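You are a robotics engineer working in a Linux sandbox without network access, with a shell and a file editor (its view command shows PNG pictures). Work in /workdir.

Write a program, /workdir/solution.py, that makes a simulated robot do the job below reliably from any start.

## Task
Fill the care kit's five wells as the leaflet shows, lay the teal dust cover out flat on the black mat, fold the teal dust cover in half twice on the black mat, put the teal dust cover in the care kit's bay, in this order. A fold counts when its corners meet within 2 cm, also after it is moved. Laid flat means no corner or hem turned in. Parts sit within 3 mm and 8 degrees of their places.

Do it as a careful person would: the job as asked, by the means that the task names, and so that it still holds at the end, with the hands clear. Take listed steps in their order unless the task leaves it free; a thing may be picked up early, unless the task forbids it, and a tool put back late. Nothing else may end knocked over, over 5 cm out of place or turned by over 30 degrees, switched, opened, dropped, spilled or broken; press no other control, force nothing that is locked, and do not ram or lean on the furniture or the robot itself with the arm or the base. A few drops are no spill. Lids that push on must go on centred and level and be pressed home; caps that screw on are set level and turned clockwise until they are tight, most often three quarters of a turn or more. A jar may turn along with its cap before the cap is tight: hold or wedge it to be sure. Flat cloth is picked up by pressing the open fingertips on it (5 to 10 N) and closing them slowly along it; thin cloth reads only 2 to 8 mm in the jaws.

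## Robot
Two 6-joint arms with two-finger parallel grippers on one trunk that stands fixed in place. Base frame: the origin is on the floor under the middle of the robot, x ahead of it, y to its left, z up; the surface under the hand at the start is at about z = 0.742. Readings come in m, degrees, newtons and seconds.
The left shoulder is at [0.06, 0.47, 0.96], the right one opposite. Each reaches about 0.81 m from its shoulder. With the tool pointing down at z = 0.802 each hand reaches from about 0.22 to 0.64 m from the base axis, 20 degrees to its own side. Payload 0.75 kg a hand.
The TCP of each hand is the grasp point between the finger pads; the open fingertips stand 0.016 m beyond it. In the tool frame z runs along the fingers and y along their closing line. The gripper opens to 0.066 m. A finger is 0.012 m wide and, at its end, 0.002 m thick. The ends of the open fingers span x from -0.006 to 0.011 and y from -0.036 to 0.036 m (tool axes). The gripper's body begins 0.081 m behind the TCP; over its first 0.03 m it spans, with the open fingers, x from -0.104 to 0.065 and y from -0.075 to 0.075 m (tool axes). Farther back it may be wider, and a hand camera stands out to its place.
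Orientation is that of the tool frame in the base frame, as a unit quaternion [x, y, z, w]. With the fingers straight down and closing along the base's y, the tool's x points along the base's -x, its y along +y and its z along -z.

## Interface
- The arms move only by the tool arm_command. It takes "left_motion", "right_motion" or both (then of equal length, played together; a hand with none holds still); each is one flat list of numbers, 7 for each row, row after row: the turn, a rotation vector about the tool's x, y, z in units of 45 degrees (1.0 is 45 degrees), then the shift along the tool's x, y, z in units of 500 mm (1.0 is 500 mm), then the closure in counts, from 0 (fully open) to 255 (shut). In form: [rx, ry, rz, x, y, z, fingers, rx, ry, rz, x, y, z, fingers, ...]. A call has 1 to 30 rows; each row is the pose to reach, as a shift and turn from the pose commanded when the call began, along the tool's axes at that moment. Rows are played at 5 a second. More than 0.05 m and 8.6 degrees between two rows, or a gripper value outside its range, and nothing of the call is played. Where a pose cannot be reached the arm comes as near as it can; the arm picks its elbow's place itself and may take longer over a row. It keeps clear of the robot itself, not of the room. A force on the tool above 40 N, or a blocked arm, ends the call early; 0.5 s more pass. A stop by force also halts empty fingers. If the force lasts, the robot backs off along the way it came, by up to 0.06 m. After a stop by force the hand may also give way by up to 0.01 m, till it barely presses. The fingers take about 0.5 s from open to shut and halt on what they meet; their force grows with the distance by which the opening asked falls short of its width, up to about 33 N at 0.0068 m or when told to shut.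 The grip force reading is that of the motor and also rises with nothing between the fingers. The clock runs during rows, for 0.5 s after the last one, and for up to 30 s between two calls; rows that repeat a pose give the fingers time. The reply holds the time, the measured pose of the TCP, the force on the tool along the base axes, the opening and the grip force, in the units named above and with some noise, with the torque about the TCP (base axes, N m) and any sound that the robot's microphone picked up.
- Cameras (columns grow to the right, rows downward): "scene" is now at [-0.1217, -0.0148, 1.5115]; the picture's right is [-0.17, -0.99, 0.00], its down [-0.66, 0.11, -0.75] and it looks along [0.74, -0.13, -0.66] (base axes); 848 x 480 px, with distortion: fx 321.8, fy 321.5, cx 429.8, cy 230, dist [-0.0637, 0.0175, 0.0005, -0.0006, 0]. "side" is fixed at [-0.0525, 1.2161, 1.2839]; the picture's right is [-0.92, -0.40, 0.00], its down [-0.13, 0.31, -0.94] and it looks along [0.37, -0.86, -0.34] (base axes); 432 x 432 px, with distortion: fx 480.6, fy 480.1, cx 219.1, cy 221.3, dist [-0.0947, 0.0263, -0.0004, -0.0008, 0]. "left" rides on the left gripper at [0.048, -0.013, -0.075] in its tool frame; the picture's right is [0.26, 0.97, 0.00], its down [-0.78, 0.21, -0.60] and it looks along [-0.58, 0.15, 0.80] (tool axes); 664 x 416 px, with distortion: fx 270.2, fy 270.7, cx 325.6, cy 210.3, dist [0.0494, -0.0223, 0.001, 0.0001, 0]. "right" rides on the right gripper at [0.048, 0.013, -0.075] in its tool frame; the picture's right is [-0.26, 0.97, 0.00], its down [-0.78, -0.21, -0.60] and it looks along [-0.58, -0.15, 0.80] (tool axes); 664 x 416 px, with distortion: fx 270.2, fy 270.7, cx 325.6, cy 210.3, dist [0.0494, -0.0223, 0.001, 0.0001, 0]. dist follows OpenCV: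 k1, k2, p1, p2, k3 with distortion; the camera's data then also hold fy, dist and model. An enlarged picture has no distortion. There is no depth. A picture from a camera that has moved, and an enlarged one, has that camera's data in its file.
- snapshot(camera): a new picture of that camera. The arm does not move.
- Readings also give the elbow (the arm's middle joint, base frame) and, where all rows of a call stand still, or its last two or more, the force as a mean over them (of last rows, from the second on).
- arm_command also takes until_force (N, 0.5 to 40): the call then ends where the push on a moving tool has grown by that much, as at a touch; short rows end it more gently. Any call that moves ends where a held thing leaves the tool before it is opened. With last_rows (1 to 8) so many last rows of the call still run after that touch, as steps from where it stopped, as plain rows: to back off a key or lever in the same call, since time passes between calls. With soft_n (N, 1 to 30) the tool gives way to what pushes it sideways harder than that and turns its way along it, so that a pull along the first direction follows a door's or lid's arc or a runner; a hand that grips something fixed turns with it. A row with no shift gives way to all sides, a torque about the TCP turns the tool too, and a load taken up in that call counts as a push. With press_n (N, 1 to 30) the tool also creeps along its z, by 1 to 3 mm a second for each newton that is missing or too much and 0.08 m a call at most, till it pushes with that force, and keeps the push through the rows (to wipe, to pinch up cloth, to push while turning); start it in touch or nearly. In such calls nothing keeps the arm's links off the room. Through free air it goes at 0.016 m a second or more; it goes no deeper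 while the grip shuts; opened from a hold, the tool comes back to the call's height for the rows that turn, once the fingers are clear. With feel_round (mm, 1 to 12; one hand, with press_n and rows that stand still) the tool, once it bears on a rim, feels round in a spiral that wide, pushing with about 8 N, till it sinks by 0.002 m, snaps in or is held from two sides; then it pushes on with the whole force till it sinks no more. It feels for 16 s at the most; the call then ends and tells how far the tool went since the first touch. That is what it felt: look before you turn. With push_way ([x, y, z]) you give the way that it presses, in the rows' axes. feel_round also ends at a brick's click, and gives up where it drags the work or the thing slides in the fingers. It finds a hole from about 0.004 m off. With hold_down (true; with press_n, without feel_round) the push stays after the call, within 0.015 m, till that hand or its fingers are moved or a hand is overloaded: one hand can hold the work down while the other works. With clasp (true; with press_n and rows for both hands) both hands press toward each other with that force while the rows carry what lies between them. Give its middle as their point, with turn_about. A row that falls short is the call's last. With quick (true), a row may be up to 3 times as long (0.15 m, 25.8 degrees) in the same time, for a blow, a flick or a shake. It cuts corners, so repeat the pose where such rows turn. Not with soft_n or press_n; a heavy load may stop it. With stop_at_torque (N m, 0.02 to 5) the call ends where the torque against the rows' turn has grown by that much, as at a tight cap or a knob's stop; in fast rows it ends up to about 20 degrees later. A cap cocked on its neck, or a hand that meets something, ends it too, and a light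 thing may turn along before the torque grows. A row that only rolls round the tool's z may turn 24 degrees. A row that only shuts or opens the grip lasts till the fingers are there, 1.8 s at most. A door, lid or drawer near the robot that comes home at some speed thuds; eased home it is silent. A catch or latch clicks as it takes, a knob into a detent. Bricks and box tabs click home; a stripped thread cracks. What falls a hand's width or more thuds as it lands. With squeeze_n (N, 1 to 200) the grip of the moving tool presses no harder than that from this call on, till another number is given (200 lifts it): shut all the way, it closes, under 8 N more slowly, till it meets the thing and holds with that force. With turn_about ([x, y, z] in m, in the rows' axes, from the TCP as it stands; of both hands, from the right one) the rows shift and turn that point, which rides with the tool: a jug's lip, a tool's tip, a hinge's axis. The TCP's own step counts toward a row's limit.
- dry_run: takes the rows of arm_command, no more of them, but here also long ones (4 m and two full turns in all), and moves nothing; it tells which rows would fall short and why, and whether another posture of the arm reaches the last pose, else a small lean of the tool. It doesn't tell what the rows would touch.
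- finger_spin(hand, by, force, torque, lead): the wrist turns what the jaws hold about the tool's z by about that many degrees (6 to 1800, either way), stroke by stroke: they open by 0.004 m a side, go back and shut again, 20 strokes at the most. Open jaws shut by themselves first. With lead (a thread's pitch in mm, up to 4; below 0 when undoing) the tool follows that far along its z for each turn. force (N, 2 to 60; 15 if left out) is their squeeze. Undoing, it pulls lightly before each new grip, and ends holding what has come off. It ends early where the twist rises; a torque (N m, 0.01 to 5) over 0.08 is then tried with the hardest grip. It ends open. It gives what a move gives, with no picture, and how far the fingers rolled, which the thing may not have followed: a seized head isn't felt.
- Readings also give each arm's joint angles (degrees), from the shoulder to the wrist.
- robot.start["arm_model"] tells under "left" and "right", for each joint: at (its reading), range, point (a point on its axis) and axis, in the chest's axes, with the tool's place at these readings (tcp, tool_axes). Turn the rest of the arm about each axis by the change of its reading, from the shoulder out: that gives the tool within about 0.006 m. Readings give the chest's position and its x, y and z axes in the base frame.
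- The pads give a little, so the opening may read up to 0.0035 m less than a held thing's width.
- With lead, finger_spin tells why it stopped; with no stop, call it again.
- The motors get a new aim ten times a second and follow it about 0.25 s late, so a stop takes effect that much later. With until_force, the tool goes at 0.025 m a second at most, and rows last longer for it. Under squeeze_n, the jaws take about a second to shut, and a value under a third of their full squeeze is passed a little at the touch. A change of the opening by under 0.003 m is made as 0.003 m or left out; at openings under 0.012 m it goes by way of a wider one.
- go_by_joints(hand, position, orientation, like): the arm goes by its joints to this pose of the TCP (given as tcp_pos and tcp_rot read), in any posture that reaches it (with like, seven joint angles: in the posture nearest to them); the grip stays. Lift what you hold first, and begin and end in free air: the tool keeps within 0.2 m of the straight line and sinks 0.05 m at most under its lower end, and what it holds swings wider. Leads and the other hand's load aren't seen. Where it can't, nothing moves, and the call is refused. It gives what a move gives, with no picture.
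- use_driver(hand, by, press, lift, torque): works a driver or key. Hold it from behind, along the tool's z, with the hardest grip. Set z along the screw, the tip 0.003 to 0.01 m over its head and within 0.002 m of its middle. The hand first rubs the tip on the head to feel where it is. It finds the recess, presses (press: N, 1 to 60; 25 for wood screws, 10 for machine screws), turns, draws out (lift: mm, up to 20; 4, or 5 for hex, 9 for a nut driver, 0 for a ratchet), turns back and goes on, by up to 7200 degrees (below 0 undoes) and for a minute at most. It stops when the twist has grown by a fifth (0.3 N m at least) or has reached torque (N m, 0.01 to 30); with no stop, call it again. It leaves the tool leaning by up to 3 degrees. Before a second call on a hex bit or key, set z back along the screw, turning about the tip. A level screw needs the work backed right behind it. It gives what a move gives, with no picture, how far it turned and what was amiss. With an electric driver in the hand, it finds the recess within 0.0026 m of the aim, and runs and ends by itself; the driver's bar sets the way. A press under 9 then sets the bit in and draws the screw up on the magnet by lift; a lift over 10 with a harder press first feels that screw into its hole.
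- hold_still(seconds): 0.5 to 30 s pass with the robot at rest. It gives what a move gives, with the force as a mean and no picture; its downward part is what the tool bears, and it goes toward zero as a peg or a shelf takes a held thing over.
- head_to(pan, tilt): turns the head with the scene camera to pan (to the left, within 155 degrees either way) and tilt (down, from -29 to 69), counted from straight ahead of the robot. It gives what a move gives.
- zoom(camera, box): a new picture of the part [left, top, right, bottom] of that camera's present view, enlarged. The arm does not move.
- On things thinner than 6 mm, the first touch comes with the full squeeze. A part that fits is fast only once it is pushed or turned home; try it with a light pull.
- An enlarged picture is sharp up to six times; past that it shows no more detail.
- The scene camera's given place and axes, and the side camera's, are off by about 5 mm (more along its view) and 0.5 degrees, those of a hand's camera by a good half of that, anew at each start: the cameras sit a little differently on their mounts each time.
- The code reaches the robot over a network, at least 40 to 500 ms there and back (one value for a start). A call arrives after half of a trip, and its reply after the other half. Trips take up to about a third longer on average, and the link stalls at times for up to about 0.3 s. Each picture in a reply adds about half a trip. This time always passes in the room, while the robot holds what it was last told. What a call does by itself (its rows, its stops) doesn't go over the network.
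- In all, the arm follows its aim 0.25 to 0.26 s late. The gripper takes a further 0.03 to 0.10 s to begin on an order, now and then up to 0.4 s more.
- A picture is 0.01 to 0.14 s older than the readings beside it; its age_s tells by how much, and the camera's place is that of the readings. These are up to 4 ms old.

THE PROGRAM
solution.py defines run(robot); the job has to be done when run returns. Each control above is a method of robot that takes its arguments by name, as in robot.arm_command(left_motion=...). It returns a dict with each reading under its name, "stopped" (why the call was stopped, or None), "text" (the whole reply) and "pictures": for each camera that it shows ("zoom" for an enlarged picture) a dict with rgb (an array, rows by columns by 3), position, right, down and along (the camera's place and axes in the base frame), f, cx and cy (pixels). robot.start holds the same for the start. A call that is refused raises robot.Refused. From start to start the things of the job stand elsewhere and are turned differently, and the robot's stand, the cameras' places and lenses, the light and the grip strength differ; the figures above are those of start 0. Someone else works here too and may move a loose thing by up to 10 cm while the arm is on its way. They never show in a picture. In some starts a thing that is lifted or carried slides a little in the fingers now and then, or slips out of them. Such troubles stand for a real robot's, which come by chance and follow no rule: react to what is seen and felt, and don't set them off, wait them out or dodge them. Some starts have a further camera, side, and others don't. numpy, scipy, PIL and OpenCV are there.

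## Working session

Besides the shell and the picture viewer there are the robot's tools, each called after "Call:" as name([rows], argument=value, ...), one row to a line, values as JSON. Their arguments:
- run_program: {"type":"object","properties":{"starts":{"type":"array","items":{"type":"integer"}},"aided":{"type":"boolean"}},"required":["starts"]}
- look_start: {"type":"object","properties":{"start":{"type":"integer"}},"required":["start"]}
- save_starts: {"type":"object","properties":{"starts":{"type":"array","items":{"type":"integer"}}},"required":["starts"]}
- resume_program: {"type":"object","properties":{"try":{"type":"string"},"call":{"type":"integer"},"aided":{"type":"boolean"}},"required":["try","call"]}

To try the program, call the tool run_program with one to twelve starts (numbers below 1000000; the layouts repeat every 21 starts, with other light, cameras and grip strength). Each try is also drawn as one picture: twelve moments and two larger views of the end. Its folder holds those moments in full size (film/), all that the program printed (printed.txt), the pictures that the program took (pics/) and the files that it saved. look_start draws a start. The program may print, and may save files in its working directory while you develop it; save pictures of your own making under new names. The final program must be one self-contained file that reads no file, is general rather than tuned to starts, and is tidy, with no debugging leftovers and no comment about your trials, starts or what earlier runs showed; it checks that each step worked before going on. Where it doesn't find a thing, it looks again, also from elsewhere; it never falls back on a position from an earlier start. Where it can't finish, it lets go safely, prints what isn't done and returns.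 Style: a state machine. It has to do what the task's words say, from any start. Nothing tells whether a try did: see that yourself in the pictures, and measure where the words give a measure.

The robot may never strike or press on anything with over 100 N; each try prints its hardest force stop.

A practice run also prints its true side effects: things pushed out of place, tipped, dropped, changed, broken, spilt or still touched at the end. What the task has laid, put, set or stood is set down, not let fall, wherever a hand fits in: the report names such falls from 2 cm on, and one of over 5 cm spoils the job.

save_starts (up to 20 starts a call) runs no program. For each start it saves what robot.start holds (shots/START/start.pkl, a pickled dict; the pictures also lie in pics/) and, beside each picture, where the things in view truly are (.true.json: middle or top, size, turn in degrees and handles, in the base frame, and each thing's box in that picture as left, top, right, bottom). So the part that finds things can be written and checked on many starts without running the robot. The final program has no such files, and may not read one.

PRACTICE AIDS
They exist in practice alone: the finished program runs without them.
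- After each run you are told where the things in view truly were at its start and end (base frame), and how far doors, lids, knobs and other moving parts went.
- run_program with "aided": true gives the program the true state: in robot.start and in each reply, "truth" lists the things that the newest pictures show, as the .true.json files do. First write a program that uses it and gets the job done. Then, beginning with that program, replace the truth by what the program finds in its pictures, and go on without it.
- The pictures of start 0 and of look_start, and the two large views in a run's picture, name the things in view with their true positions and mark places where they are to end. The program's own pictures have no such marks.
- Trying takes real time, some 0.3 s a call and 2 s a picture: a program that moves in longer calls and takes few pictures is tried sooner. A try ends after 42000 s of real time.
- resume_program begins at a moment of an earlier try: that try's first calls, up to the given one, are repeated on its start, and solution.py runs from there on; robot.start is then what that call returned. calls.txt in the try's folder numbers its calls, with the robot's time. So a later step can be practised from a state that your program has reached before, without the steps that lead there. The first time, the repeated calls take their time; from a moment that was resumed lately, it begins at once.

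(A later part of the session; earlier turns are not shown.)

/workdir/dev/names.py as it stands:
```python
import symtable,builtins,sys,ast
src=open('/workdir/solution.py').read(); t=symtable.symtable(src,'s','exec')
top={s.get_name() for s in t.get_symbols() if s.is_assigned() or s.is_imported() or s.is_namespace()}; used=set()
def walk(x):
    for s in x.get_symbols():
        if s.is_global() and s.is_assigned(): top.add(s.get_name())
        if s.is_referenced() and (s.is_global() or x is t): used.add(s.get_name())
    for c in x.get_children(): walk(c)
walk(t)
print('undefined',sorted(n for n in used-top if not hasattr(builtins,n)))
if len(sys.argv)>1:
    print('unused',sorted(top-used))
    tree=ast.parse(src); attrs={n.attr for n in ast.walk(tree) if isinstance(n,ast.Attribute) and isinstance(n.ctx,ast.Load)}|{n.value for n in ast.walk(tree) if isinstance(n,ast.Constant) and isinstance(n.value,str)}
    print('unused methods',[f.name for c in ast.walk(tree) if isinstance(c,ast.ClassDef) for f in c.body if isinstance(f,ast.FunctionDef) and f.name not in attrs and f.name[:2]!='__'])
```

```bash
cd /workdir/dev; sed -n '308,378p' p8_job.py; cat devkit.py; cat exp41.py; cat mk.sh
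```

```text
        rig, load, name = self.rig, self.load, self.move.name
        rig.move({name: [load.arm.pose]})
        rig.send({name: [np.r_[load.arm.aim, load.arm.grip]] * 3}, press_n=9, feel_round=4, push_way=(-load.axis).tolist())
        load.arm.aim, load.arm.adrift = load.arm.q - load.arm.play(load.arm.q)[0], True
        hook("felt", self)
        return not load.review(rig.look(name)) and load.place.foot[2] < WELL_Z - 0.003

    def insert(self):
        """Lowers the container into its well, feeling for it if it meets the rim, and presses it home."""
        rig, number, load, name = self.rig, self.number, self.load, self.move.name
        for height, rows in ((0.015, 3), (0.007, 2)):
            self.lower(self.kit.seat(number, WELL_Z + height), rows)
        rig.settle({name: load.pose_for(self.kit.seat(number, WELL_Z + 0.005), self.move.put)}, 0.0008, 2)
        blocked = any(self.lower(self.kit.seat(number, WELL_Z - depth), 2) > 0.0027 for depth in (0.0, 0.0035, 0.008))
        if not blocked or self.feel_for_well():
            for depth in (0.002, 0.005):
                if self.lower(Place(at(load.place.foot, FLOOR_Z - depth), UP), 3) > 0.002:
                    break
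            camera = rig.look(name)
            hook("home", self, camera)
            if not load.review(camera) and load.place.foot[2] < FLOOR_Z + 0.012:
                self.places[number] = self.kit.seat(number)
                self.packed.add(number)
                self.release(clear_opening(load.item, True))
                self.blocks = self.around(None) + [self.kit.block]
                return "next_item"
        self.tries[number] += 1
        if self.tries[number] >= 7:
            raise Trouble(f"the {load.item.name} does not go into its well")
        return "deliver"

    def recover_item(self):
        """Puts back what the hand still holds, and starts on the container afresh."""
        if self.load is not None and self.load.held():
            place = self.places[self.number]
            self.bring(Place(place.foot + 0.02 * UP, place.axis), self.move.take)
            self.move = self.move._replace(goal=place, put=self.move.take, packs=False)
            self.set_down()
        elif self.load is not None:
            self.release(clear_opening(self.load.item))
            self.rig.wait(2.0)
        return "next_item"

    # ------------------------------------------------------------ spreading the cloth

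    def see_cloth(self, tag):
        for grow in ((0.04, 0.08), (0.2, 0.45)):
            camera = self.rig.enlarge(at(self.mat.place((MAT_HALF + grow) * [[-1, -1], [1, -1], [1, 1], [-1, 1]]), MAT_Z))
            self.cloth = find_cloth(camera)
            hook("see", self, camera, tag)
            if self.cloth is not None and (self.holder or not self.cloth.cut_off):
                break
        if self.cloth is None:
            raise Trouble("the dust cover is not in sight")
        return self.cloth

    def lies_flat(self, cloth):
        """True if the silhouette is the whole rectangle, on the mat and with four sharp corners."""
        if cloth.area < 0.985 * CLOTH.prod():
            return False
        corners, tips = cloth.hem_corners(), cloth.corners()
        sides = length(corners - np.roll(corners, -1, 0)) - np.tile(CLOTH, 2)
        blunt = ((corners - tips) * unit(corners - cloth.centre)).sum(1)
        print("flat?", round(cloth.area / CLOTH.prod(), 3), sides.round(3), blunt.round(3), abs(self.mat.local(tips)).max(0).round(3))
        return sides.min() > -0.025 and blunt.max() < 0.0115 and (abs(self.mat.local(tips)) < MAT_HALF).all()

    def inspect(self):
        self.holder = None
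        self.park()
        cloth = self.see_cloth("inspect")
        if self.lies_flat(cloth):

# ================= DEV
import pickle, time, os, json, io, glob
np.set_printoptions(precision=4,suppress=True,linewidth=200)
class Spy:
    def __init__(s,robot): s._r=robot; s.start=robot.start; s.Refused=robot.Refused; s.n=0; s.truth=robot.start.get('truth'); s.t=robot.start.get('t',0); s.last=robot.start
    def __getattr__(s,k):
        f=getattr(s._r,k)
        def g(**kw):
            s.n+=1; r=f(**kw)
            if r.get('truth'): s.truth=r['truth']
            if 't' in r: s.t=r['t']; s.last=r
            if r.get('stopped'): print('   [stopped]',s.n,r['stopped'])
            for line in str(r.get('text','')).split('\n'):
                if 'out of reach' in line and k!='dry_run': print('   [reply]',s.n,line[:200])
            for key in r:
                if 'short' in key or 'sound' in key or 'hear' in key: print('   [reply]',s.n,key,r[key])
            return r
        return g
    def thing(s,n):
        for t in s.truth or []:
            if n in t['name']: return t
LOG=[]
def keep(job,cam,tag,**kw):
    d=dict(cam.__dict__); d.update(tag=tag,n=job.rig.robot.n,truth=job.rig.robot.truth,poses={h:(*job.rig[h].pose,job.rig[h].opening) for h in HANDS},**kw)
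    with open('log.pkl','ab') as f: pickle.dump(d,f)
    return cam
def start_key(robot):
    s=robot.start['pictures']['scene']; return '%.1f_%.1f_%.1f'%(s['f'],s['cx'],s['cy'])
def ckpt(job,**kw):
    rig=job.rig; spy=rig.robot; rig.robot=None; head=rig.head
    if head is not None: rig.head=copy.copy(head); rig.head.rgb=None
    with open('ckpt_%d.pkl'%spy.n,'wb') as f: pickle.dump(dict(key=np.r_[spy.t,spy.last['left_tcp_pos'],spy.last['right_tcp_pos']],n=spy.n,blob=dumps(job),kw=kw),f)
    rig.robot=spy; rig.head=head
class _P(pickle.Pickler):
    def persistent_id(s,o):
        if isinstance(o,type) and globals().get(o.__name__) is o and o.__module__==Job.__module__: return o.__name__
class _U(pickle.Unpickler):
    def persistent_load(s,n): return globals()[n]
def dumps(o):
    b=io.BytesIO(); _P(b,protocol=2).dump(o); return b.getvalue()
def loads(b): return _U(io.BytesIO(b)).load()
def resumed(robot):
    st=robot.start; key=np.r_[st['t'],st['left_tcp_pos'],st['right_tcp_pos']]; best=None
    for fn in glob.glob('/workdir/runs/*/ckpt_*.pkl'):
        d=pickle.load(open(fn,'rb')); e=abs(d['key']-key)@np.r_[.01,np.ones(6)]
        if best is None or e<best[0]: best=e,fn,d
    print('resumed from',best[:2]); job=loads(best[2]['blob']); spy=Spy(robot); spy.n=best[2]['n']; job.rig.robot=spy; job.rig.note(dict(st,stopped=None)); job.kw=best[2]['kw']
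    return spy,job,job.rig
def use_cal(job,fn):
    d=pickle.load(open(fn,'rb')); rig=job.rig
    for h in HANDS: rig[h].fit=d[h]
    job.mat=Mat(*d['mat']); rig.head_turn,rig.head_shift=d['head']; rig.look('scene')
def quick_setup(robot):
    if robot.start['t']>0: return resumed(robot)
    spy=Spy(robot); job=Job(spy); rig=job.rig; fn='/workdir/dev/cache/cal_%s.pkl'%start_key(robot)
    job.survey()
    if os.path.exists(fn): use_cal(job,fn)
    else:
        job.calibrate(); d={h:rig[h].fit for h in HANDS}; d['mat']=(job.mat.centre,job.mat.turn); d['head']=(rig.head_turn,rig.head_shift)
        pickle.dump(d,open('cal_%s.pkl'%start_key(robot),'wb'))
    return spy,job,rig
def dev_blocks(job):
    c=job.mat.centre; job.kit=Kit([.3285,c[1]-.395],0)
    return [job.kit.block]+[block_of(ITEMS[k],job.kit.seat(k)) for k in range(5)]+(find_leaflet(job.rig.head,job.mat) or [Block(c+[.33,0.03],.85,half=(.1,.25)),Block(c+[.37,0.03],1.01,half=(.08,.25))])
def gaps(job,tag):
    t=job.rig.robot.thing('cover')
    if t is None: return print(tag,'no truth')
    C=np.array(t['own_corners']); D=length(C[:,None]-C[None]); P=length(C[:,None,:2]-C[None,:,:2])
    print('G %-9s n%d t%.0f top %.3f rel %s max %.0f plan %.0f sides %s w %s'%(tag,job.rig.robot.n,job.rig.robot.t,t['top_z'],np.round((C-np.r_[C[:,:2].mean(0),MAT_Z])*1e3).astype(int).tolist(),D.max()*1e3,P.max()*1e3,np.round(length(C-np.roll(C,-1,0))*1e3).astype(int),[round(job.rig[h].opening*1e3,1) for h in HANDS]))
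def mine(job):
    """true corners in the program's frame"""
    C=own(job.rig.robot); c=job.mat.centre[1]; c=min((.12,.07,-.08,-.18),key=lambda v:abs(v-c)); return np.c_[job.mat.place(C[:,:2]-[.48,c]),C[:,2]]
def frame(job,tag,origin=None,bay=False):
    if job.rig.robot.thing('cover') is None or job.along is None or tag in('ridge','hanging'): return
    C=mine(job); F=np.array([job.along,job.out]) if not(bay or tag=='laid') else np.array([[0,1],[-SIDE[job.turner],0]])
    o=C[:,:2].mean(0) if origin is None else origin[:2]; R=np.c_[(C[:,:2]-o)@F.T,C[:,2]-MAT_Z]*1e3
    if tag=='strip':
        i=int(np.argmin(C[:,0])); job.order=[i,i^1,3-(i^1),3-i]
    R=R[getattr(job,'order',[0,1,2,3])]; print('F %-8s'%tag,R.round().astype(int).tolist(),'w',[round(job.rig[h].opening*1e3,1) for h in HANDS])
def own(spy): return np.array(spy.thing('cover')['own_corners'])
def status(rig,h,goal=None,tag=''):
    a=rig[h]; p,R=a.pose
    print('%s n%d t%.1f %s tip'%(tag,rig.robot.n,rig.robot.t,h[0]),a.tip,'' if goal is None else 'err %s %s dq %s'%(((p-goal[0])*1e3).round(1),np.degrees(rotvec(R@goal[1].T)).round(1),np.degrees(a.q-a.solve(*goal,a.q)).round(2)),'F',a.force,'w',a.opening,lean(rig,h))

import builtins
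def print(*a,**k):
    with open('out.txt','a') as f: builtins.print(*a,**k,file=f)
def cover(spy):
    t=spy.thing('cover')
    return None if t is None else 'open %.2f top %.3f corners %s'%(t['lies_open'],t['top_z'],t['own_corners'])
_send=Rig.send
def _logged_send(self,tracks,**o):
    ok=_send(self,tracks,**o)
    with open('joints.pkl','ab') as f:
        pickle.dump(dict(n=self.robot.n,ok=ok,moved=list(tracks),**{h:(self[h].aim.copy(),self[h].q.copy(),self[h].force,np.array(self.robot.last[h+'_torque']),self[h].adrift,self[h].jacobian(*[self[h].chain(self[h].q)[i] for i in (0,2,3)]),self[h].load(*[self[h].chain(self[h].q)[i] for i in (0,2,3)])) for h in HANDS}),f)
    return ok
Rig.send=_logged_send
def variant(tag):
    for k in range(100):
        try: os.mkdir('/workdir/dev/cache/var_%s_%d'%(tag,k)); return k
        except FileExistsError: pass
def lean(rig,h): R=rig[h].pose[1]; return 'bank %.2f tilt %.2f'%(np.degrees(np.arcsin(R[2,1])),np.degrees(np.arcsin(R[2,0])))
def corners_txt(spy):
    t=spy.thing('cover')
    if t is None: return None
    C=np.array(t['own_corners']); return 'open %.2f top %.3f %s sides %s diag %s'%(t['lies_open'],t['top_z'],C.tolist(),length(C-np.roll(C,-1,0)).round(3),length(C[:2]-C[2:]).round(3))
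PICS={'hover':False,'down':False,'lift':True}
def item_truth(spy,k):
    t=spy.thing(('tub','bottle','tap tube','gun','vial')[k] if k else 'grease tub'); return t and (t['centre'],t['tilt'])
def in_hand(job):
    t=item_truth(job.rig.robot,job.number); l=job.load
    return t and 'true-believed %s tilt %s believed %.1f'%(((np.array(t[0])-middle_of(l.item,l.place))*1e3).round(0),t[1],np.degrees(np.arccos(min(1,l.place.axis[2]))))
def hook(kind,*a):
    if kind=='kit': job,cam,sh=a; keep(job,cam,'kit'); print('  kit',job.kit.centre,round(job.kit.turn,2),sh.round(2),'true bay',(job.rig.robot.thing('bay') or {}).get('top'))
    elif kind=='left': keep(a[0],a[1],'left')
    elif kind=='seated' and (length(a[2])>.004 or a[3]<.38): job,k,d,sh=a; print('  seated?',k,(d*1e3).round(1),round(sh,2),item_truth(job.rig.robot,k))
    elif kind=='found':
        job,k,f=a
        if job.places[k].axis[2]<.99 or max(x[0] for x in f)<1.5: print('  found',k,[round(x[0],2) for x in f],job.places[k],item_truth(job.rig.robot,k))
    elif kind=='plan': v=a[0].move; print('  PLAN',a[0].number,v.name,'packs' if v.packs else v.goal,'lean %.0f az %.0f > %.0f'%(np.degrees(np.arccos(min(1,-v.take[2,2]))),azimuth_of(v.take),azimuth_of(v.put)))
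    elif kind=='grasp': job,cam,p,q,sh=a; keep(job,cam,'grasp%d%s'%(job.number,job.move.name[0])); print('  hover shift',((q.foot-p.foot)*1e3).round(1),'share %.2f'%sh,q.axis,item_truth(job.rig.robot,job.number))
    elif kind=='at': job,pose=a; print('  at err',((job.load.arm.pose[0]-pose[0])*1e3).round(1),'hold',job.load.foot,job.load.axis)
    elif kind=='over': job,cam=a; keep(job,cam,'over%d%s'%(job.number,job.move.name[0]),load=tuple(job.load.place)); print('  over w %.4f'%job.load.arm.opening,in_hand(job))
    elif kind=='review': l,m,f,sw=a; print('  review match %.2f slide %.1f swing %d'%(m,(f-l.foot)@l.axis*1e3,sw))
    elif kind in('held','home'):
        job=a[0]; cam=a[1]; keep(job,cam,'%s%d%s'%(kind,job.number,job.move.name[0]),load=tuple(job.load.place)); print('  ',kind,in_hand(job))
    elif kind=='astray': rig,h,q=a; print('  ASTRAY',h,np.degrees(rig[h].q-q).round(1))
    elif kind=='wells': job,k,sh=a; print('  wells',((k.seat(job.number).foot-job.kit.seat(job.number).foot)*1e3).round(1),round(k.turn-job.kit.turn,2),sh.round(2))
    elif kind=='lowered': job,p=a; l=job.load; print('  lowered %.3f err'%p.foot[2],((l.place.foot-p.foot)*1e3).round(1),'tilt',np.degrees(l.place.axis[:2]).round(1),'F',l.arm.force,'w',l.arm.opening)
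    elif kind=='felt': print('  FELT',in_hand(a[0]))
    elif kind in('hover','down','shut','lift'):
        rig,P=a
        for h,p in P.items():
            if kind=='hover': print('  PINCH',h,'cost %.2f'%p.cost,p.point,'w %.3f az %.0f tilt %.0f'%(p.opening,p.azimuth,p.tilt),p.layers,p.still)
            else: status(rig,h,None,'  '+kind+' off %s'%((rig[h].pose[0]-p.pose(.035*(kind=='lift'),None if kind=='down' else 0)[0])*1e3).round(1))
            if PICS.get(kind): keep(JOB,rig.look(h),kind+h[0])
    elif kind=='open':
        rig,P=a; print('  opened',corners_txt(rig.robot))
        for h in P: keep(JOB,rig.look(h),kind+h[0])
    elif kind=='see':
        job,cam,tag=a; keep(job,cam,tag); print('SEE',tag,job.rig.robot.n,corners_txt(job.rig.robot),'area',job.cloth and round(job.cloth.area,4))
        if tag in('strip','rough','packet'): gaps(job,tag); print('   rect',job.cloth.rectangle())
    elif kind=='stage': gaps(a[0],a[1]); frame(a[0],a[1])
    elif kind=='note': print('  ',*a)
    elif kind=='eye':
        job,h,tag=a; keep(job,job.rig.look(h),tag,along=job.along,out=job.out,turner=h,mat=(job.mat.centre,job.mat.turn)); frame(job,tag,job.rig[h].tip)
    elif kind=='both':
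        job,h,tag=a; tip=job.rig[h].tip; kw=dict(along=job.along,out=job.out,tail=job.tail,turner=h,mat=(job.mat.centre,job.mat.turn))
        keep(job,job.rig.enlarge(np.array([tip+[dx,dy,dz] for dx in(-.08,.08) for dy in(-.1,.1) for dz in(-.02,.03)])),tag+'H',**kw)
        keep(job,job.rig.look(h),tag,**kw); frame(job,tag,tip)
    elif kind=='corner':
        job,cam,tag,near,c=a; keep(job,cam,tag); F=np.array([job.along,job.out]); print('  corner',tag,'-guess',((c-near)@F.T*1e3).round()); frame(job,tag,c)
    elif kind=='stack':
        job,tag=a; C=mine(job); c=C.mean(0); frame(job,tag,None,tag=='bay')
        if length(C-c).max()<.06:
            keep(job,job.rig.enlarge(at(c[:2]+[[-.08,-.1],[.06,.1],[-.08,.1],[.06,-.1]],MAT_Z)),'stack'+tag)
            if tag=='bay':
                travel(job.rig,{'right':leaned(job.rig['right'],at(c[:2]+[.035,-.03],MAT_Z+.075),attitude(-45))},job.blocks,FULL_OPENING); keep(job,job.rig.look('right'),'close'); job.park()
    elif kind=='jib':
        job,O,ex,ey=a; F=np.array([at(ex,0),at(unit(ey),0),UP]); O=at(O,MAT_Z)
        print('  JIB tip',(F@(job.rig['right'].tip-O)*1e3).round().astype(int),'corners',((own(job.rig.robot)-O)@F.T*1e3).round().astype(int).tolist())
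    elif kind=='half':
        job=a[0]; m=(job.rig['left'].tip+job.rig['right'].tip)/2; keep(job,job.rig.enlarge(np.array([m+[dx,dy,dz] for dx in(-.17,.15) for dy in(-.27,.27) for dz in(0,-.1)])),'half'); gaps(job,'half')
    elif kind=='ridge':
        gaps(a[0],'ridge')
    elif kind=='hanging' and not PICS.get('hanging'): gaps(a[0],'hanging')
    elif kind=='hanging':
        job=a[0]; m=(job.rig['left'].tip+job.rig['right'].tip)/2; d=job.rig['left'].tip-m; d=d+unit(d)*.04; keep(job,job.rig.enlarge(np.array([m+d+[0,0,.02],m-d+[0,0,.02],m+d+[-.02,0,-.19],m-d+[-.02,0,-.19]])),'hanging'); gaps(job,'hanging')
    elif kind=='hung':
        job=a[0]; y=job.mat.centre[1]; keep(job,job.rig.enlarge(np.array([[.205,y-.28,1.02],[.205,y+.28,1.02],[.205,y,.72]])),'hung'); print('HUNG',corners_txt(job.rig.robot),[job.rig[h].opening for h in HANDS])
    elif kind=='laid':
        job=a[0]; C=mine(job); print('LAID',[(np.round((C[np.argmin(length(C-job.rig[h].tip))]-job.rig[h].tip)*[1,SIDE[h],1]*1e3).tolist(),round(job.rig[h].opening*1e3,1)) for h in HANDS])
    elif kind=='folded':
        job,goals=a
        for h in goals: status(job.rig,h,None,'  folded goal %s'%goals[h]); keep(job,job.rig.look(h),'folded'+h[0])
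        print('  ',corners_txt(job.rig.robot))
    elif kind=='bay':
        job=a[0]; x,y=job.kit.bay; keep(job,job.rig.enlarge(at([[x-.25,y-.16],[x-.25,y+.16],[x+.2,y-.16],[x+.2,y+.16]],MAT_Z)),'bay'); print('BAY',corners_txt(job.rig.robot)); gaps(job,'bay')
ITEM_STATES=('next_item','search','plan_item','grasp','deliver','set_down','insert','recover_item')
def drive(job,state,limit,until=()):
    global JOB; JOB=job; spy=job.rig.robot; import traceback; fails=0
    while state and spy.t<limit and state not in until:
        print('== STATE',state,spy.n,'t %.0f'%spy.t); ckpt(job,state=state)
        try: state=getattr(job,state)()
        except Trouble as e:
            print('SLIP' if isinstance(e,Slip) else 'TROUBLE',e); fails+=1
            state=None if state.startswith('recover') or fails>9 else 'recover_item' if state in ITEM_STATES else 'recover'
        except Exception: print(traceback.format_exc()); break
    print('== END',state,spy.n,spy.t); ckpt(job,state=state); return state
def clear_items(job):
    rig=job.rig; arm=rig['left']; c=job.mat.centre[1]; P=[]
    for k in range(5):
        t=item_truth(rig.robot,k)
        if t and t[0][1]<c+.42: P.append((np.array(t[0][:2]),ITEMS[k].radius))
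    path=[]
    for p,r in sorted(P,key=lambda e:-e[0][1]):
        w=ITEMS[0].radius; a=p-[0,r+.018]; b=np.array([np.clip(p[0],.33,.66),c+.45])
        path+=[leaned(arm,at(s,z),attitude(-90,0),.58) for s,z in((a,.87),(a,.752),(b,.752),(b-[0,.02],.87))]
    if not path: return
    try:
        travel(rig,{'left':path[0]},job.blocks,.006)
        for i in range(0,len(path),4):
            if not rig.move({'left':path[i:i+4]},.22): rig.move({'left':[lifted(arm,arm.pose,.9)]})
    except Trouble as e: print('clear',e)
    job.park()
def spread_gap(job):
    C=own(job.rig.robot); return length(C[:,None,:2]-C[None,:,:2]).max()
def run(robot):
    global JOB,ROLL,DIP,HEIGHT
    spy,job,rig=quick_setup(robot); JOB=job; PICS.clear()
    V=((45,50,.03),(60,50,.022),(30,50,.035)); k=variant('r86')
    job.blocks=dev_blocks(job); clear_items(job); limit=spy.t+560
    while spy.t<limit:
        ROLL,DIP,HEIGHT=V[k%3]; k+=1; print('CYCLE',ROLL,DIP,HEIGHT)
        if drive(job,'inspect',limit+100,('smooth',))!='smooth': return
        if drive(job,'smooth',limit+200,('stow','recover','inspect'))=='stow':
            job.park(); job.see_cloth('packet'); hook('stack',job,'mat')
            if spread_gap(job)<.022: return drive(job,'stow',limit+300,('recover','inspect'))
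        else:
            try: job.put_down(HANDS)
            except Trouble as e: print('TROUBLE',e); return
#!/bin/sh
cd /workdir/dev; cat p[0-8]*.py devkit.py "$@" > ../solution.py; python3 -m py_compile ../solution.py && echo built
python3 names.py
```

```bash
cd /workdir/dev; cat p1_base.py p6_cloth.py p4_plan.py
```

```text
"""Packs a care kit with two arms: five containers into their wells, then the dust cover, spread and folded, into the bay."""
import collections
import copy
import itertools
import math

import cv2
import numpy as np
from scipy import ndimage
from scipy.optimize import least_squares, minimize
from scipy.spatial.transform import Rotation

HANDS = ("left", "right")
SIDE = {"left": 1.0, "right": -1.0}
OTHER = {"left": "right", "right": "left"}
UP = np.array([0.0, 0.0, 1.0])

MAT_Z = 0.742
TABLE_Z = MAT_Z - 0.002
MAT_HALF = np.array([0.2, 0.25])
TABLE_EDGE = 0.23  # from the middle of the mat toward the robot
FULL_OPENING = 0.066
TIP = np.array([0.003, 0.0, 0.016])  # middle of the fingers' ends, in the tool frame
CAMERA_PLACE = np.array([0.048, 0.0, -0.075])


class Trouble(Exception):
    """A step did not work."""


# ---------------------------------------------------------------- geometry

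def unit(v):
    v = np.asarray(v, float)
    return v / np.maximum(np.linalg.norm(v, axis=-1, keepdims=True), 1e-12)


def length(v):
    return np.linalg.norm(v, axis=-1)


def rot(vector):
    return cv2.Rodrigues(np.asarray(vector, float))[0]


def rotvec(matrix):
    return Rotation.from_matrix(matrix).as_rotvec()


def cross(a, b):
    return a[..., [1, 2, 0]] * b[..., [2, 0, 1]] - a[..., [2, 0, 1]] * b[..., [1, 2, 0]]


def at(xy, z):
    """Points of the plane, set at height z."""
    xy = np.asarray(xy, float)[..., :2]
    return np.concatenate([xy, np.broadcast_to(np.asarray(z, float)[..., None], xy.shape[:-1] + (1,))], -1)


def heading(v):
    return math.degrees(math.atan2(v[1], v[0]))


def way(degrees):
    return np.array([math.cos(math.radians(degrees)), math.sin(math.radians(degrees))])


def wrap(degrees, period=360.0):
    return (degrees + period / 2) % period - period / 2


def normal_of(v):
    """The plane vector turned a quarter turn to the left."""
    v = np.asarray(v, float)
    return np.stack([-v[..., 1], v[..., 0]], -1)


def attitude(azimuth, tilt=0.0, bank=0.0):
    """Tool axes: fingers down, swung by tilt toward the azimuth and by bank to its left; jaws close across it."""
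    a, t, b = np.radians([azimuth, tilt, bank])
    return rot([0, 0, a]) @ rot([b, 0, 0]) @ rot([0, -t, 0]) @ np.diag([-1.0, 1.0, -1.0])


class Camera:
    """One picture, with its lens and pose."""

    def __init__(self, picture):
        self.rgb = picture["rgb"]
        self.pos = np.array(picture["position"], float)
        u, _, v = np.linalg.svd(np.array([picture["right"], picture["down"], picture["along"]], float).T)
        self.axes = u @ v
        self.focal = np.array([picture["f"], picture.get("fy", picture["f"])], float)
        self.centre = np.array([picture["cx"], picture["cy"]], float)
        self.lens = np.array(picture.get("dist", np.zeros(5)), float)
        self.size = np.array(self.rgb.shape[1::-1])

    def placed(self, axes, pos):
        other = copy.copy(self)
        other.axes, other.pos = axes, pos
        return other

    def _distort(self, x, y):
        k1, k2, p1, p2, k3 = self.lens
        r2 = np.minimum(x * x + y * y, 3.0)
        gain = 1 + r2 * (k1 + r2 * (k2 + r2 * k3))
        return x * gain + 2 * p1 * x * y + p2 * (r2 + 2 * x * x), y * gain + p1 * (r2 + 2 * y * y) + 2 * p2 * x * y

    def pixel(self, points):
        local = (np.asarray(points, float) - self.pos) @ self.axes
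        depth = np.maximum(local[..., 2], 1e-3)
        return np.stack(self._distort(local[..., 0] / depth, local[..., 1] / depth), -1) * self.focal + self.centre

    def local_ray(self, pixels):
        seen = (np.asarray(pixels, float) - self.centre) / self.focal
        x, y = seen[..., 0], seen[..., 1]
        for _ in range(6):
            dx, dy = self._distort(x, y)
            x, y = x + seen[..., 0] - dx, y + seen[..., 1] - dy
        return unit(np.stack([x, y, np.ones_like(x)], -1))

    def ray(self, pixels):
        return self.local_ray(pixels) @ self.axes.T

    def ground(self, pixels, z):
        ray = self.ray(pixels)
        return self.pos + ray * ((z - self.pos[2]) / ray[..., 2])[..., None]

    def shows(self, points, margin=0.0):
        pixels = self.pixel(points)
        ahead = (np.asarray(points) - self.pos) @ self.axes[:, 2] > 0.02
        return ahead & (pixels >= margin).all(-1) & (pixels <= self.size - 1 - margin).all(-1)

    def light(self):
        """The picture in linear light."""
        return (self.rgb.astype(np.float32) / 255) ** 2.2


def sample(image, pixels, outside=np.nan, order=1):
    return ndimage.map_coordinates(image, [pixels[..., 1], pixels[..., 0]], order=order, cval=outside, output=float)


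class Grid:
    """A raster over the table: rows run along x, columns along y."""

    def __init__(self, low, high, cell):
        self.low, self.cell = np.asarray(low, float), cell
        self.shape = tuple(np.ceil((np.asarray(high) - self.low) / cell).astype(int))
        self.xy = self.place(np.stack(np.indices(self.shape), -1))

    def place(self, index):
        return self.low + np.asarray(index, float) * self.cell

    def index(self, xy):
        return (np.asarray(xy, float)[..., :2] - self.low) / self.cell

    def read(self, image, xy, outside=0.0, order=0):
        return sample(image, np.atleast_2d(self.index(xy))[..., ::-1], outside, order)

    def view(self, camera, z, image=None):
        """The camera's picture (or an image of its size), laid onto the plane at height z."""
        pixels = camera.pixel(at(self.xy, z)).astype(np.float32)
        return cv2.remap(camera.rgb if image is None else image, pixels[..., 0], pixels[..., 1], cv2.INTER_LINEAR)

    def fill(self, polygon):
        mask = np.zeros(self.shape, np.uint8)
        cv2.fillPoly(mask, [np.round(self.index(polygon)[:, ::-1] * 16).astype(np.int32)], 1, shift=4)
        return mask > 0


# ---------------------------------------------------------------- seeing the cloth

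CLOTH = np.array([0.30, 0.44])  # along x and y, once it is laid out
STRIP, PACKET = CLOTH / [2, 1], CLOTH / 2
HEM_SPAN, DIAGONAL_SPAN = 0.422, 0.485  # between two pinches, when the cloth is taut
CLOTH_Z = MAT_Z + 0.0012

Tip = collections.namedtuple("Tip", "point inward angle clutter")


def teal(camera):
    """Mask of the cloth's colour."""
    red, green, blue = cv2.split(cv2.GaussianBlur(camera.rgb.astype(np.float32), (0, 0), 0.8))
    cyan = np.minimum(green, blue)
    return (cyan - red > 0.24 * cyan + 4) & (abs(green - blue) < 0.55 * (np.maximum(green, blue) - red))


def dark_lines(camera, mask):
    """The thin shadows that hems and folds throw on the cloth below them, from 0 to 1."""
    value = cv2.GaussianBlur(np.log(camera.rgb[..., 1:].astype(np.float32).mean(2) + 3), (0, 0), 1.0)
    xx, yy, xy = (cv2.Sobel(value, -1, dx, dy, ksize=3) / 4 for dx, dy in ((2, 0), (0, 2), (1, 1)))
    ridge = (xx + yy) / 2 + np.hypot((xx - yy) / 2, xy)
    within = cv2.erode(mask.astype(np.uint8), np.ones((5, 5), np.uint8)) > 0
    grain = max(float(np.median(ridge[within])), 0.002) if within.any() else 1.0
    return cv2.dilate(np.clip(ridge / (3 * grain) - 1, 0, 1) * within, np.ones((3, 3), np.uint8))


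class Outline:
    """The cloth's silhouette and the lines within it, laid onto the mat's plane."""

    def __init__(self, camera, contour, z):
        self.cut_off = bool(((contour < 2) | (contour > camera.size - 3)).any())
        points = camera.ground(ndimage.gaussian_filter1d(contour, 1.0, axis=0, mode="wrap"), z)[:, :2]
        if cv2.contourArea(points.astype(np.float32), True) < 0:
            points = points[::-1]
        closed = np.vstack([points, points[:1]])
        run = np.r_[0, np.cumsum(length(np.diff(closed, axis=0)))]
        marks = np.arange(0, run[-1], 0.001)
        self.points = np.c_[np.interp(marks, run, closed[:, 0]), np.interp(marks, run, closed[:, 1])]
        self.area = cv2.contourArea(points.astype(np.float32))
        self.grid = Grid(points.min(0) - 0.06, points.max(0) + 0.06, 0.001)
        self.mask = self.grid.fill(points)
        self.centre = self.grid.xy[self.mask].mean(0)
        self.depth = self.grid.cell * (ndimage.distance_transform_edt(self.mask) - ndimage.distance_transform_edt(~self.mask))
        seen = cv2.fillPoly(np.zeros(camera.rgb.shape[:2], np.uint8), [contour.astype(np.int32)], 1)
        self.lines = self.grid.view(camera, z, dark_lines(camera, seen))
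        self.tips = self.find_tips()

    def inside(self, xy):
        """How far inside the silhouette these points lie; below zero outside."""
        return self.grid.read(self.depth, xy, -0.06, 1)

    def find_tips(self):
        """The places where the silhouette comes to a point."""
        def opening_angle(reach):
            ahead, behind = (np.roll(self.points, k, 0) - self.points for k in (-reach, reach))
            angle = np.arctan2((normal_of(ahead) * behind).sum(1), (ahead * behind).sum(1)) % (2 * np.pi)
            return np.degrees(angle), unit(unit(ahead) + unit(behind))

        wide, inward = opening_angle(25)
        angle = 0.6 * wide + 0.4 * opening_angle(8)[0]
        tips = []
        for i in np.flatnonzero((angle == ndimage.minimum_filter1d(angle, 51, mode="wrap")) & (angle < 150)):
            near = self.mask & (length(self.grid.xy - self.points[i]) < 0.035)
            tips.append(Tip(self.points[i], inward[i], angle[i], float(self.lines[near].mean()) if near.any() else 1.0))
        return tips

    def hem_between(self, start, end):
        """The likeliest hem from one point to another: the share of it that shows, and its length."""
        along, offsets = np.linspace(start, end, int(length(end - start) / 0.004)), np.arange(-0.06, 0.0601, 0.002)
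        step = length(along[1] - along[0])
        places = along[:, None] + offsets[:, None] * normal_of(unit(end - start))
        shows = np.maximum(self.grid.read(self.lines, places, 0.0, 1), abs(self.inside(places)) < 0.003)
        moves = np.arange(-2, 3)
        detour = 2 * (np.hypot(1, moves * 0.002 / step) - 1)
        cost, origins = abs(offsets) * 1000, []
        for row in shows[1:]:
            options = np.array([np.roll(np.r_[cost, [1e3] * 2], move)[:-2] for move in moves]) + detour[:, None]
            origins.append(moves[options.argmin(0)])
            cost = options.min(0) + 1 - row
        path = [int(np.argmin(cost + abs(offsets) * 1000))]
        for origin in reversed(origins):
            path.append(path[-1] - origin[path[-1]])
        path = np.array(path[::-1])
        rise = np.diff(ndimage.gaussian_filter1d(offsets[path], 2, mode="nearest"))
        return float(shows[np.arange(len(path)), path].mean()), float(np.hypot(step, rise).sum())

    def long_hems(self):
        """Pairs of tips that look like the ends of a long hem, as (doubt, left tip, right tip), best first."""
        found = []
        for one, two in itertools.combinations([tip for tip in self.tips if tip.angle < 135], 2):
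            if CLOTH[1] - 0.09 < length(one.point - two.point) < CLOTH[1] + 0.025:
                share, span = self.hem_between(one.point, two.point)
                ends = sum(2 * tip.clutter + max(0.0, tip.angle - 100) / 100 for tip in (one, two))
                far_side = (one.point[0] + two.point[0]) / 2 > self.centre[0] + 0.02
                doubt = 4 * (1 - share) + 20 * max(0.0, abs(span - CLOTH[1] + 0.005) - 0.01) + ends + 0.3 * far_side
                found.append((doubt, *sorted((one, two), key=lambda tip: -tip.point[1])))
        return sorted(found, key=lambda hem: hem[0])

    def box(self):
        """Corners of the tightest rectangle: near left, far left, far right, near right."""
        corners = cv2.boxPoints(cv2.minAreaRect(self.points.astype(np.float32))).astype(float)
        return corners[[np.argmax(corners @ way(direction)) for direction in (135, 45, -45, -135)]]

    def rectangle(self):
        """Middle of the tightest rectangle, the direction of its long sides, and its width and length."""
        middle, sides, turn = cv2.minAreaRect(self.points.astype(np.float32))
        return np.array(middle), way(turn if sides[0] > sides[1] else turn + 90), np.sort(sides)

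    def edge(self, point, direction):
        """Where the silhouette ends along the direction, near this point."""
        steps = np.arange(-0.05, 0.05, 0.0005)
        within = steps[self.inside(point + steps[:, None] * direction) > 0]
        if not len(within):
            raise Trouble("the dust cover does not lie as it should")
        return point + direction * within.max()

    def corners(self):
        """The silhouette's outermost points toward the corners of its box."""
        box = self.box()
        outward = unit(box - np.roll(box, 1, 0)) + unit(box - np.roll(box, -1, 0))
        return self.points[np.argmax(self.points @ outward.T, 0)]

    def hem_corners(self):
        """The corners as the hems near them point to them; a curled tip does not mislead here."""
        box = self.box()
        ways = np.stack([unit(box - np.roll(box, turn, 0)) for turn in (1, -1)], 1)
        return np.array([sum(out * (self.edge(corner - 0.055 * other, out) @ out) for out, other in (pair, pair[::-1]))
                         for corner, pair in zip(self.corners(), ways)])

    def outer_corner(self, near, along, out):
        """Where the outermost of the stacked hems meet, near this point; along and out are their outward ways."""
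        end = self.edge(near - 0.04 * out, along) @ along
        flank = self.points[(abs(self.points @ along - end + 0.012) < 0.02) & (abs((self.points - near) @ out) < 0.06)]
        if not len(flank):
            raise Trouble("the dust cover does not lie as it should")
        return along * end + out * (flank @ out).max()

    def tip_at(self, point):
        near = self.grid.xy[self.mask & (length(self.grid.xy - point) < 0.035)]
        return Tip(point, unit(near.mean(0) - point), 360 * len(near) * self.grid.cell ** 2 / (math.pi * 0.035 ** 2), 0.0)

    def bite(self, spot, jaw_way, widest):
        """Middle and opening of jaws that close through the spot: astride the cloth, or else across its nearer edge."""
        steps, direction = np.arange(-0.06, 0.0601, 0.001), way(jaw_way)
        lines = spot + steps[:, None, None] * direction + np.array([[-0.006], [0.0], [0.006]]) * normal_of(direction)
        free = (self.inside(lines) < 0).all(1)
        low, high = max(steps[free & (steps < 0)], default=-0.06), min(steps[free & (steps > 0)], default=0.06)
        if high - low < 0.052:
            return spot + direction * (low + high) / 2, min(high - low + 0.018, 0.064)
        edge, sign = (low, 1) if -low < high else (high, -1)
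        return spot + direction * (edge + sign * (widest / 2 - 0.007)), widest


def find_cloth(camera, z=CLOTH_Z):
    mask = cv2.morphologyEx(teal(camera).astype(np.uint8), cv2.MORPH_OPEN, np.ones((2, 2), np.uint8))
    mask = cv2.morphologyEx(mask, cv2.MORPH_CLOSE, np.ones((3, 3), np.uint8))
    contours = [c[:, 0].astype(float) for c in cv2.findContours(mask, cv2.RETR_EXTERNAL, cv2.CHAIN_APPROX_NONE)[0]
                if len(c) > 20]
    contours = [c for c in contours if (camera.ray(c)[:, 2] < -0.2).all() and camera.ground(c, z)[:, 0].min() < 0.8]
    if not contours:
        return None
    outline = Outline(camera, max(contours, key=lambda c: cv2.contourArea(c.astype(np.float32))), z)
    return outline if outline.area > 0.003 else None

# ---------------------------------------------------------------- keeping clear of things

def box_points(low, high, step=0.025):
    """Points on the faces of a box."""
    axes = [np.linspace(a, b, max(2, round((b - a) / step) + 1)) for a, b in zip(low, high)]
    points = np.stack(np.meshgrid(*axes), -1).reshape(-1, 3)
    return points[(np.isclose(points, low) | np.isclose(points, high)).any(1)]


HAND_BOXES = np.array([[[-0.104, -0.075, -0.13], [0.065, 0.075, -0.081]],  # gripper body
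                       [[0.034, -0.028, -0.09], [0.063, 0.028, -0.06]],  # hand camera
                       [[-0.04, -0.04, -0.24], [0.04, 0.04, -0.13]]])  # wrist
BODY_POINTS = np.vstack([box_points(*box) for box in HAND_BOXES])


def finger_points(opening):
    depth = np.array([0.0, 0.008, 0.018, 0.03, 0.045, 0.06, 0.08])
    return np.vstack([np.c_[TIP[0] + sx * (0.006 + 0.2 * depth),
                            sy * (opening / 2 + outer * (0.003 + 0.4 * depth)), TIP[2] - depth]
                      for sx in (-1, 0, 1) for sy in (-1, 1) for outer in (0, 1)])


class Block:
    """Something that stands on the table: a rounded rectangle in plan, up to a height."""

    def __init__(self, centre, top, radius=0.0, half=(0.0, 0.0), turn=0.0):
        self.centre, self.top, self.radius, self.half = np.array(centre[:2], float), top, radius, np.array(half, float)
        self.axes = np.array([way(turn), way(turn + 90)])

    def aside(self, xy):
        """Distance in plan."""
        return length(np.maximum(abs((xy[..., :2] - self.centre) @ self.axes.T) - self.half, 0)) - self.radius

    def gap(self, points):
        aside, above = self.aside(points), points[..., 2] - self.top
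        return np.hypot(np.maximum(aside, 0), np.maximum(above, 0)) + np.minimum(np.maximum(aside, above), 0)


class Heap(Block):
    """Crumpled cloth, within its silhouette."""

    def __init__(self, outline):
        super().__init__(outline.centre, MAT_Z + 0.075)
        self.outline = outline

    def aside(self, xy):
        return np.maximum(-self.outline.inside(xy), length(xy[..., :2] - self.centre) - 0.25)


def least_gap(blocks, points):
    return min((float(block.gap(points).min()) for block in blocks), default=1.0)


def hand_gap(pose, opening, blocks):
    """The least distance from the hand to the blocks, and from all of it but the fingers to the mat."""
    body = pose[0] + BODY_POINTS @ pose[1].T
    fingers = pose[0] + finger_points(opening) @ pose[1].T
    return min(body[:, 2].min() - MAT_Z, least_gap(blocks, np.vstack([body, fingers])))


def forearm_gap(arm, q, blocks):
    points = arm.true_chain(q)[2]
    line = np.linspace(points[2], points[4], 8)
    return min(line[:, 2].min() - MAT_Z, least_gap(blocks, line)) - 0.045


def between_hands(first, second, opening=0.03):
    """The least distance between two hands."""
    if length(first[0] - second[0]) > 0.55:
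        return 0.1
    gaps = []
    for one, two in ((first, second), (second, first)):
        local = (one[0] + np.vstack([BODY_POINTS, finger_points(opening)]) @ one[1].T - two[0]) @ two[1]
        for low, high in HAND_BOXES:
            gaps.append(length(np.maximum(np.maximum(low - local, local - high), 0)).min())
    return min(min(gaps), length(first[0] - second[0]) - opening - 0.02)


def leaned(arm, tip, axes, stretch=0.575):
    """The pose with the fingers' ends at tip, its axes swung away from the shoulder just enough to reach there."""
    pivot = at(-normal_of(way(arm.bearing(tip))), 0.0)
    poses = [tip_pose(tip, rot(pivot * math.radians(swing)) @ axes) for swing in range(0, 112, 2)]
    stretches = np.array([arm.stretch(*pose) for pose in poses])
    return poses[int(np.argmax(stretches <= max(stretch, stretches.min())))]


def lifted(arm, pose, z):
    """The pose, raised to at least this height of the fingers' ends."""
    tip = pose[0] + pose[1] @ TIP
    return leaned(arm, at(tip, z), pose[1], max(0.585, arm.stretch(*pose))) if tip[2] < z else pose


def route(rig, goals, blocks, floors, load=None):
    """Postures that take hands up, across at the lowest clear one of these heights, and down to their goal poses.

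    load holds the points, in the tool's frame, of what a hand carries.
    """
    best = None
    for floor in floors:
        try:
            rise = rig.trace({name: [lifted(rig[name], rig[name].pose, floor)] for name in goals}, 0.2, 38)
            above = {name: rig[name].posture(*lifted(rig[name], goal, floor)) for name, goal in goals.items()}
            if any(q is None for q in above.values()):
                continue
            descent = rig.trace({name: [goal] for name, goal in goals.items()}, 0.18, 38, above)
        except Trouble:
            continue
        rows = 1 + int(max(np.max(abs(above[name] - rise[name][-1]) / np.radians([4.5, 5, 7, 8, 8, 8])) for name in goals))
        across = {name: np.linspace(rise[name][-1], above[name], rows + 1) for name in goals}
        gap = 1.0
        for k in range(rows + 1):
            poses = {name: rig[name].true_chain(across[name][k] if name in goals else rig[name].q)[:2] for name in HANDS}
            gap = min([gap, between_hands(*poses.values())] + [hand_gap(poses[name], 0.05, blocks) for name in goals])
            for name in goals if load is not None else ():
                points = poses[name][0] + load @ poses[name][1].T
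                gap = min(gap, least_gap(blocks, points), points[:, 2].min() - MAT_Z)
        if best is None or gap > best[0]:
            best = gap, {name: rise[name][:-1] + list(across[name]) + descent[name][1:] for name in goals}
        if gap > 0.018:
            break
    if best is None or best[0] < 0.005:
        raise Trouble("there is no clear way for the hand")
    return best[1]


def travel(rig, goals, blocks, opening=None, floor=0.9):
    """Takes empty hands up, across and down to their goal poses."""
    for _ in range(3):
        for name in goals:
            arm = rig[name]
            if arm.adrift:
                tip = at(arm.tip, max(arm.tip[2], floor))
                rig.move({name: [leaned(arm, tip, arm.pose[1])]})
                rig.jump(name, arm.q)
        postures = route(rig, goals, blocks, (floor, floor + 0.07, floor + 0.15))
        if rig.follow(postures, opening):
            return rig.arrive(postures)
    raise Trouble(f"the hand was stopped on its way: {rig.stopped}")
```

```bash
cd /workdir; grep -h -E "^F (strip|near|eye|under|shut|top |landed|mat|bay)|CYCLE" runs/086_start{0,2,3,4,6,7,9,16}/out.txt 2>/dev/null | cut -c1-150 | head -90; ls runs | grep 086; cat dev/view.py
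```

```text
CYCLE 60 50 0.022
CYCLE 30 50 0.035
F strip    [[-223, 6, -16], [-213, 7, 12], [224, -13, 1], [211, 1, 4]] w [2.5, 2.2]
F near     [[5, -3, -15], [15, -2, 12], [451, -23, 1], [438, -10, 2]] w [2.5, 39.8]
F eye      [[-3, -19, -19], [5, -18, 12], [441, -39, 1], [428, -26, 2]] w [2.5, 48.8]
F under    [[10, 9, -1], [15, 25, 48], [438, 18, 1], [426, 31, 2]] w [2.5, 51.0]
F shut     [[-4, 1, 3], [18, 17, 37], [426, 5, 1], [413, 18, 2]] w [2.5, 2.0]
F top      [[-4, -4, 247], [49, -6, 170], [295, 25, 2], [283, 37, 3]] w [2.5, 2.2]
F landed   [[8, 0, 7], [-68, -52, 3], [19, 1, 2], [8, 13, 3]] w [2.5, 2.2]
F mat      [[22, 12, 22], [-62, -43, 3], [26, 9, 2], [15, 23, 2]] w [40.0, 16.0]
CYCLE 45 50 0.03
CYCLE 30 50 0.035
F strip    [[-217, 7, 7], [-211, 3, -19], [217, -11, 5], [211, 0, 12]] w [2.3, 2.1]
F near     [[6, -1, 7], [12, -6, -19], [440, -18, 6], [433, -7, 11]] w [2.3, 40.0]
F eye      [[0, -19, 7], [6, -23, -20], [435, -35, 5], [427, -25, 11]] w [2.3, 49.0]
F under    [[26, 12, 49], [19, 16, -1], [426, 24, 6], [419, 35, 11]] w [2.3, 49.0]
F shut     [[14, 10, 27], [20, -4, -1], [415, 10, 6], [407, 22, 12]] w [2.3, 3.7]
F top      [[17, 21, 250], [-62, -118, 127], [273, 20, 6], [262, 28, 12]] w [2.3, 2.1]
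F landed   [[-27, 13, 11], [-113, -65, 25], [18, 7, 6], [14, 15, 8]] w [2.3, 1.8]
F mat      [[21, 22, 8], [-91, -56, 26], [38, 13, 6], [32, 21, 12]] w [40.0, 15.4]
CYCLE 45 50 0.03
CYCLE 60 50 0.022
F strip    [[-218, 6, -6], [-218, -1, -5], [217, -9, 1], [219, 4, 2]] w [2.4, 2.4]
F near     [[2, -1, -6], [2, -8, -5], [437, -15, 1], [439, -4, 2]] w [2.4, 40.2]
F eye      [[4, -20, -6], [4, -27, -5], [439, -35, 1], [441, -23, 2]] w [2.2, 49.1]
F under    [[-1, 35, 27], [-2, 27, 24], [423, 27, 1], [425, 38, 2]] w [2.2, 49.1]
F shut     [[-6, 24, 24], [-5, 19, 18], [413, 14, 1], [416, 26, 2]] w [2.4, 3.8]
F top      [[-3, 11, 270], [-6, 4, 263], [277, 28, 1], [275, 40, 3]] w [2.4, 2.7]
F landed   [[6, 18, 30], [11, 11, 25], [15, 18, 1], [13, 28, 2]] w [2.4, 3.2]
F mat      [[5, -3, 7], [7, -7, 6], [-5, 0, 1], [-7, 10, 2]] w [39.4, 16.2]
CYCLE 30 50 0.035
CYCLE 45 50 0.03
CYCLE 60 50 0.022
F strip    [[-217, 1, -8], [-216, 8, -7], [217, 3, 1], [215, -11, 1]] w [2.2, 2.3]
F near     [[3, -8, -8], [4, -1, -7], [437, -7, 1], [436, -20, 1]] w [39.6, 2.3]
F eye      [[2, -26, -8], [3, -19, -7], [436, -24, 1], [434, -37, 1]] w [48.6, 2.3]
F under    [[16, 23, 21], [20, 30, 24], [432, 33, 1], [430, 20, 1]] w [51.1, 2.3]
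F shut     [[10, 13, 24], [10, 20, 34], [414, 24, 1], [412, 11, 1]] w [3.4, 2.3]
F top      [[7, 17, 255], [18, 29, 254], [288, 28, 1], [289, 16, 1]] w [2.6, 2.2]
CYCLE 30 50 0.035
F strip    [[-224, -10, -6], [-210, 23, -9], [224, -13, 3], [211, 0, 1]] w [2.5, 2.2]
CYCLE 60 50 0.022
CYCLE 45 50 0.03
F strip    [[-218, -1, -12], [-217, 2, -11], [218, 2, 10], [216, -3, 8]] w [2.4, 2.2]
F near     [[4, -6, -12], [6, -2, -11], [441, -1, 9], [439, -6, 6]] w [2.4, 40.2]
F eye      [[-4, -23, -12], [-2, -20, -11], [432, -16, 9], [431, -22, 6]] w [2.4, 49.1]
CYCLE 60 50 0.022
F strip    [[-217, 7, -8], [-211, 2, -18], [214, -4, 1], [214, -5, 2]] w [2.4, 2.2]
F near     [[3, -3, -8], [8, -8, -18], [434, -13, 1], [434, -14, 2]] w [2.4, 40.0]
F eye      [[3, -22, -9], [8, -26, -19], [434, -31, 1], [433, -32, 2]] w [2.4, 48.9]
086_start0
086_start1
086_start10
086_start12
086_start13
086_start16
086_start2
086_start3
086_start4
086_start6
086_start7
086_start9
import sys,pickle,glob,re,numpy as np,cv2
def load(run):
    L=[]
    with open(f'/workdir/runs/{run}/log.pkl','rb') as f:
        while True:
            try: L.append(pickle.load(f))
            except EOFError: return L
def sheet(ims,n,w,out='a.png'):
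    T=[]
    for tag,im in ims:
        h=int(w*482/848); s=min(w/im.shape[1],h/im.shape[0]); r=cv2.resize(im,None,fx=s,fy=s,interpolation=cv2.INTER_AREA); c=np.zeros((h,w,3),np.uint8); c[:r.shape[0],:r.shape[1]]=r[:h,:w]
        cv2.putText(c,tag,(3,13),0,.45,(255,0,0),1); T.append(c)
    while len(T)%n: T.append(T[0]*0)
    cv2.imwrite('/workdir/pics/'+out,np.vstack([np.hstack(T[i:i+n]) for i in range(0,len(T),n)])[...,::-1])
if __name__=='__main__':
    pat,n,w=sys.argv[1],int(sys.argv[2]),int(sys.argv[3]); ims=[]
    for run in sys.argv[4:]:
        for e in load(run):
            if re.search(pat,e['tag']): ims.append((f"{run.split('start')[1]}:{e['n']} {e['tag']}",e.get('drawn',e['rgb'])))
    sheet(ims,n,w); print(len(ims))
```

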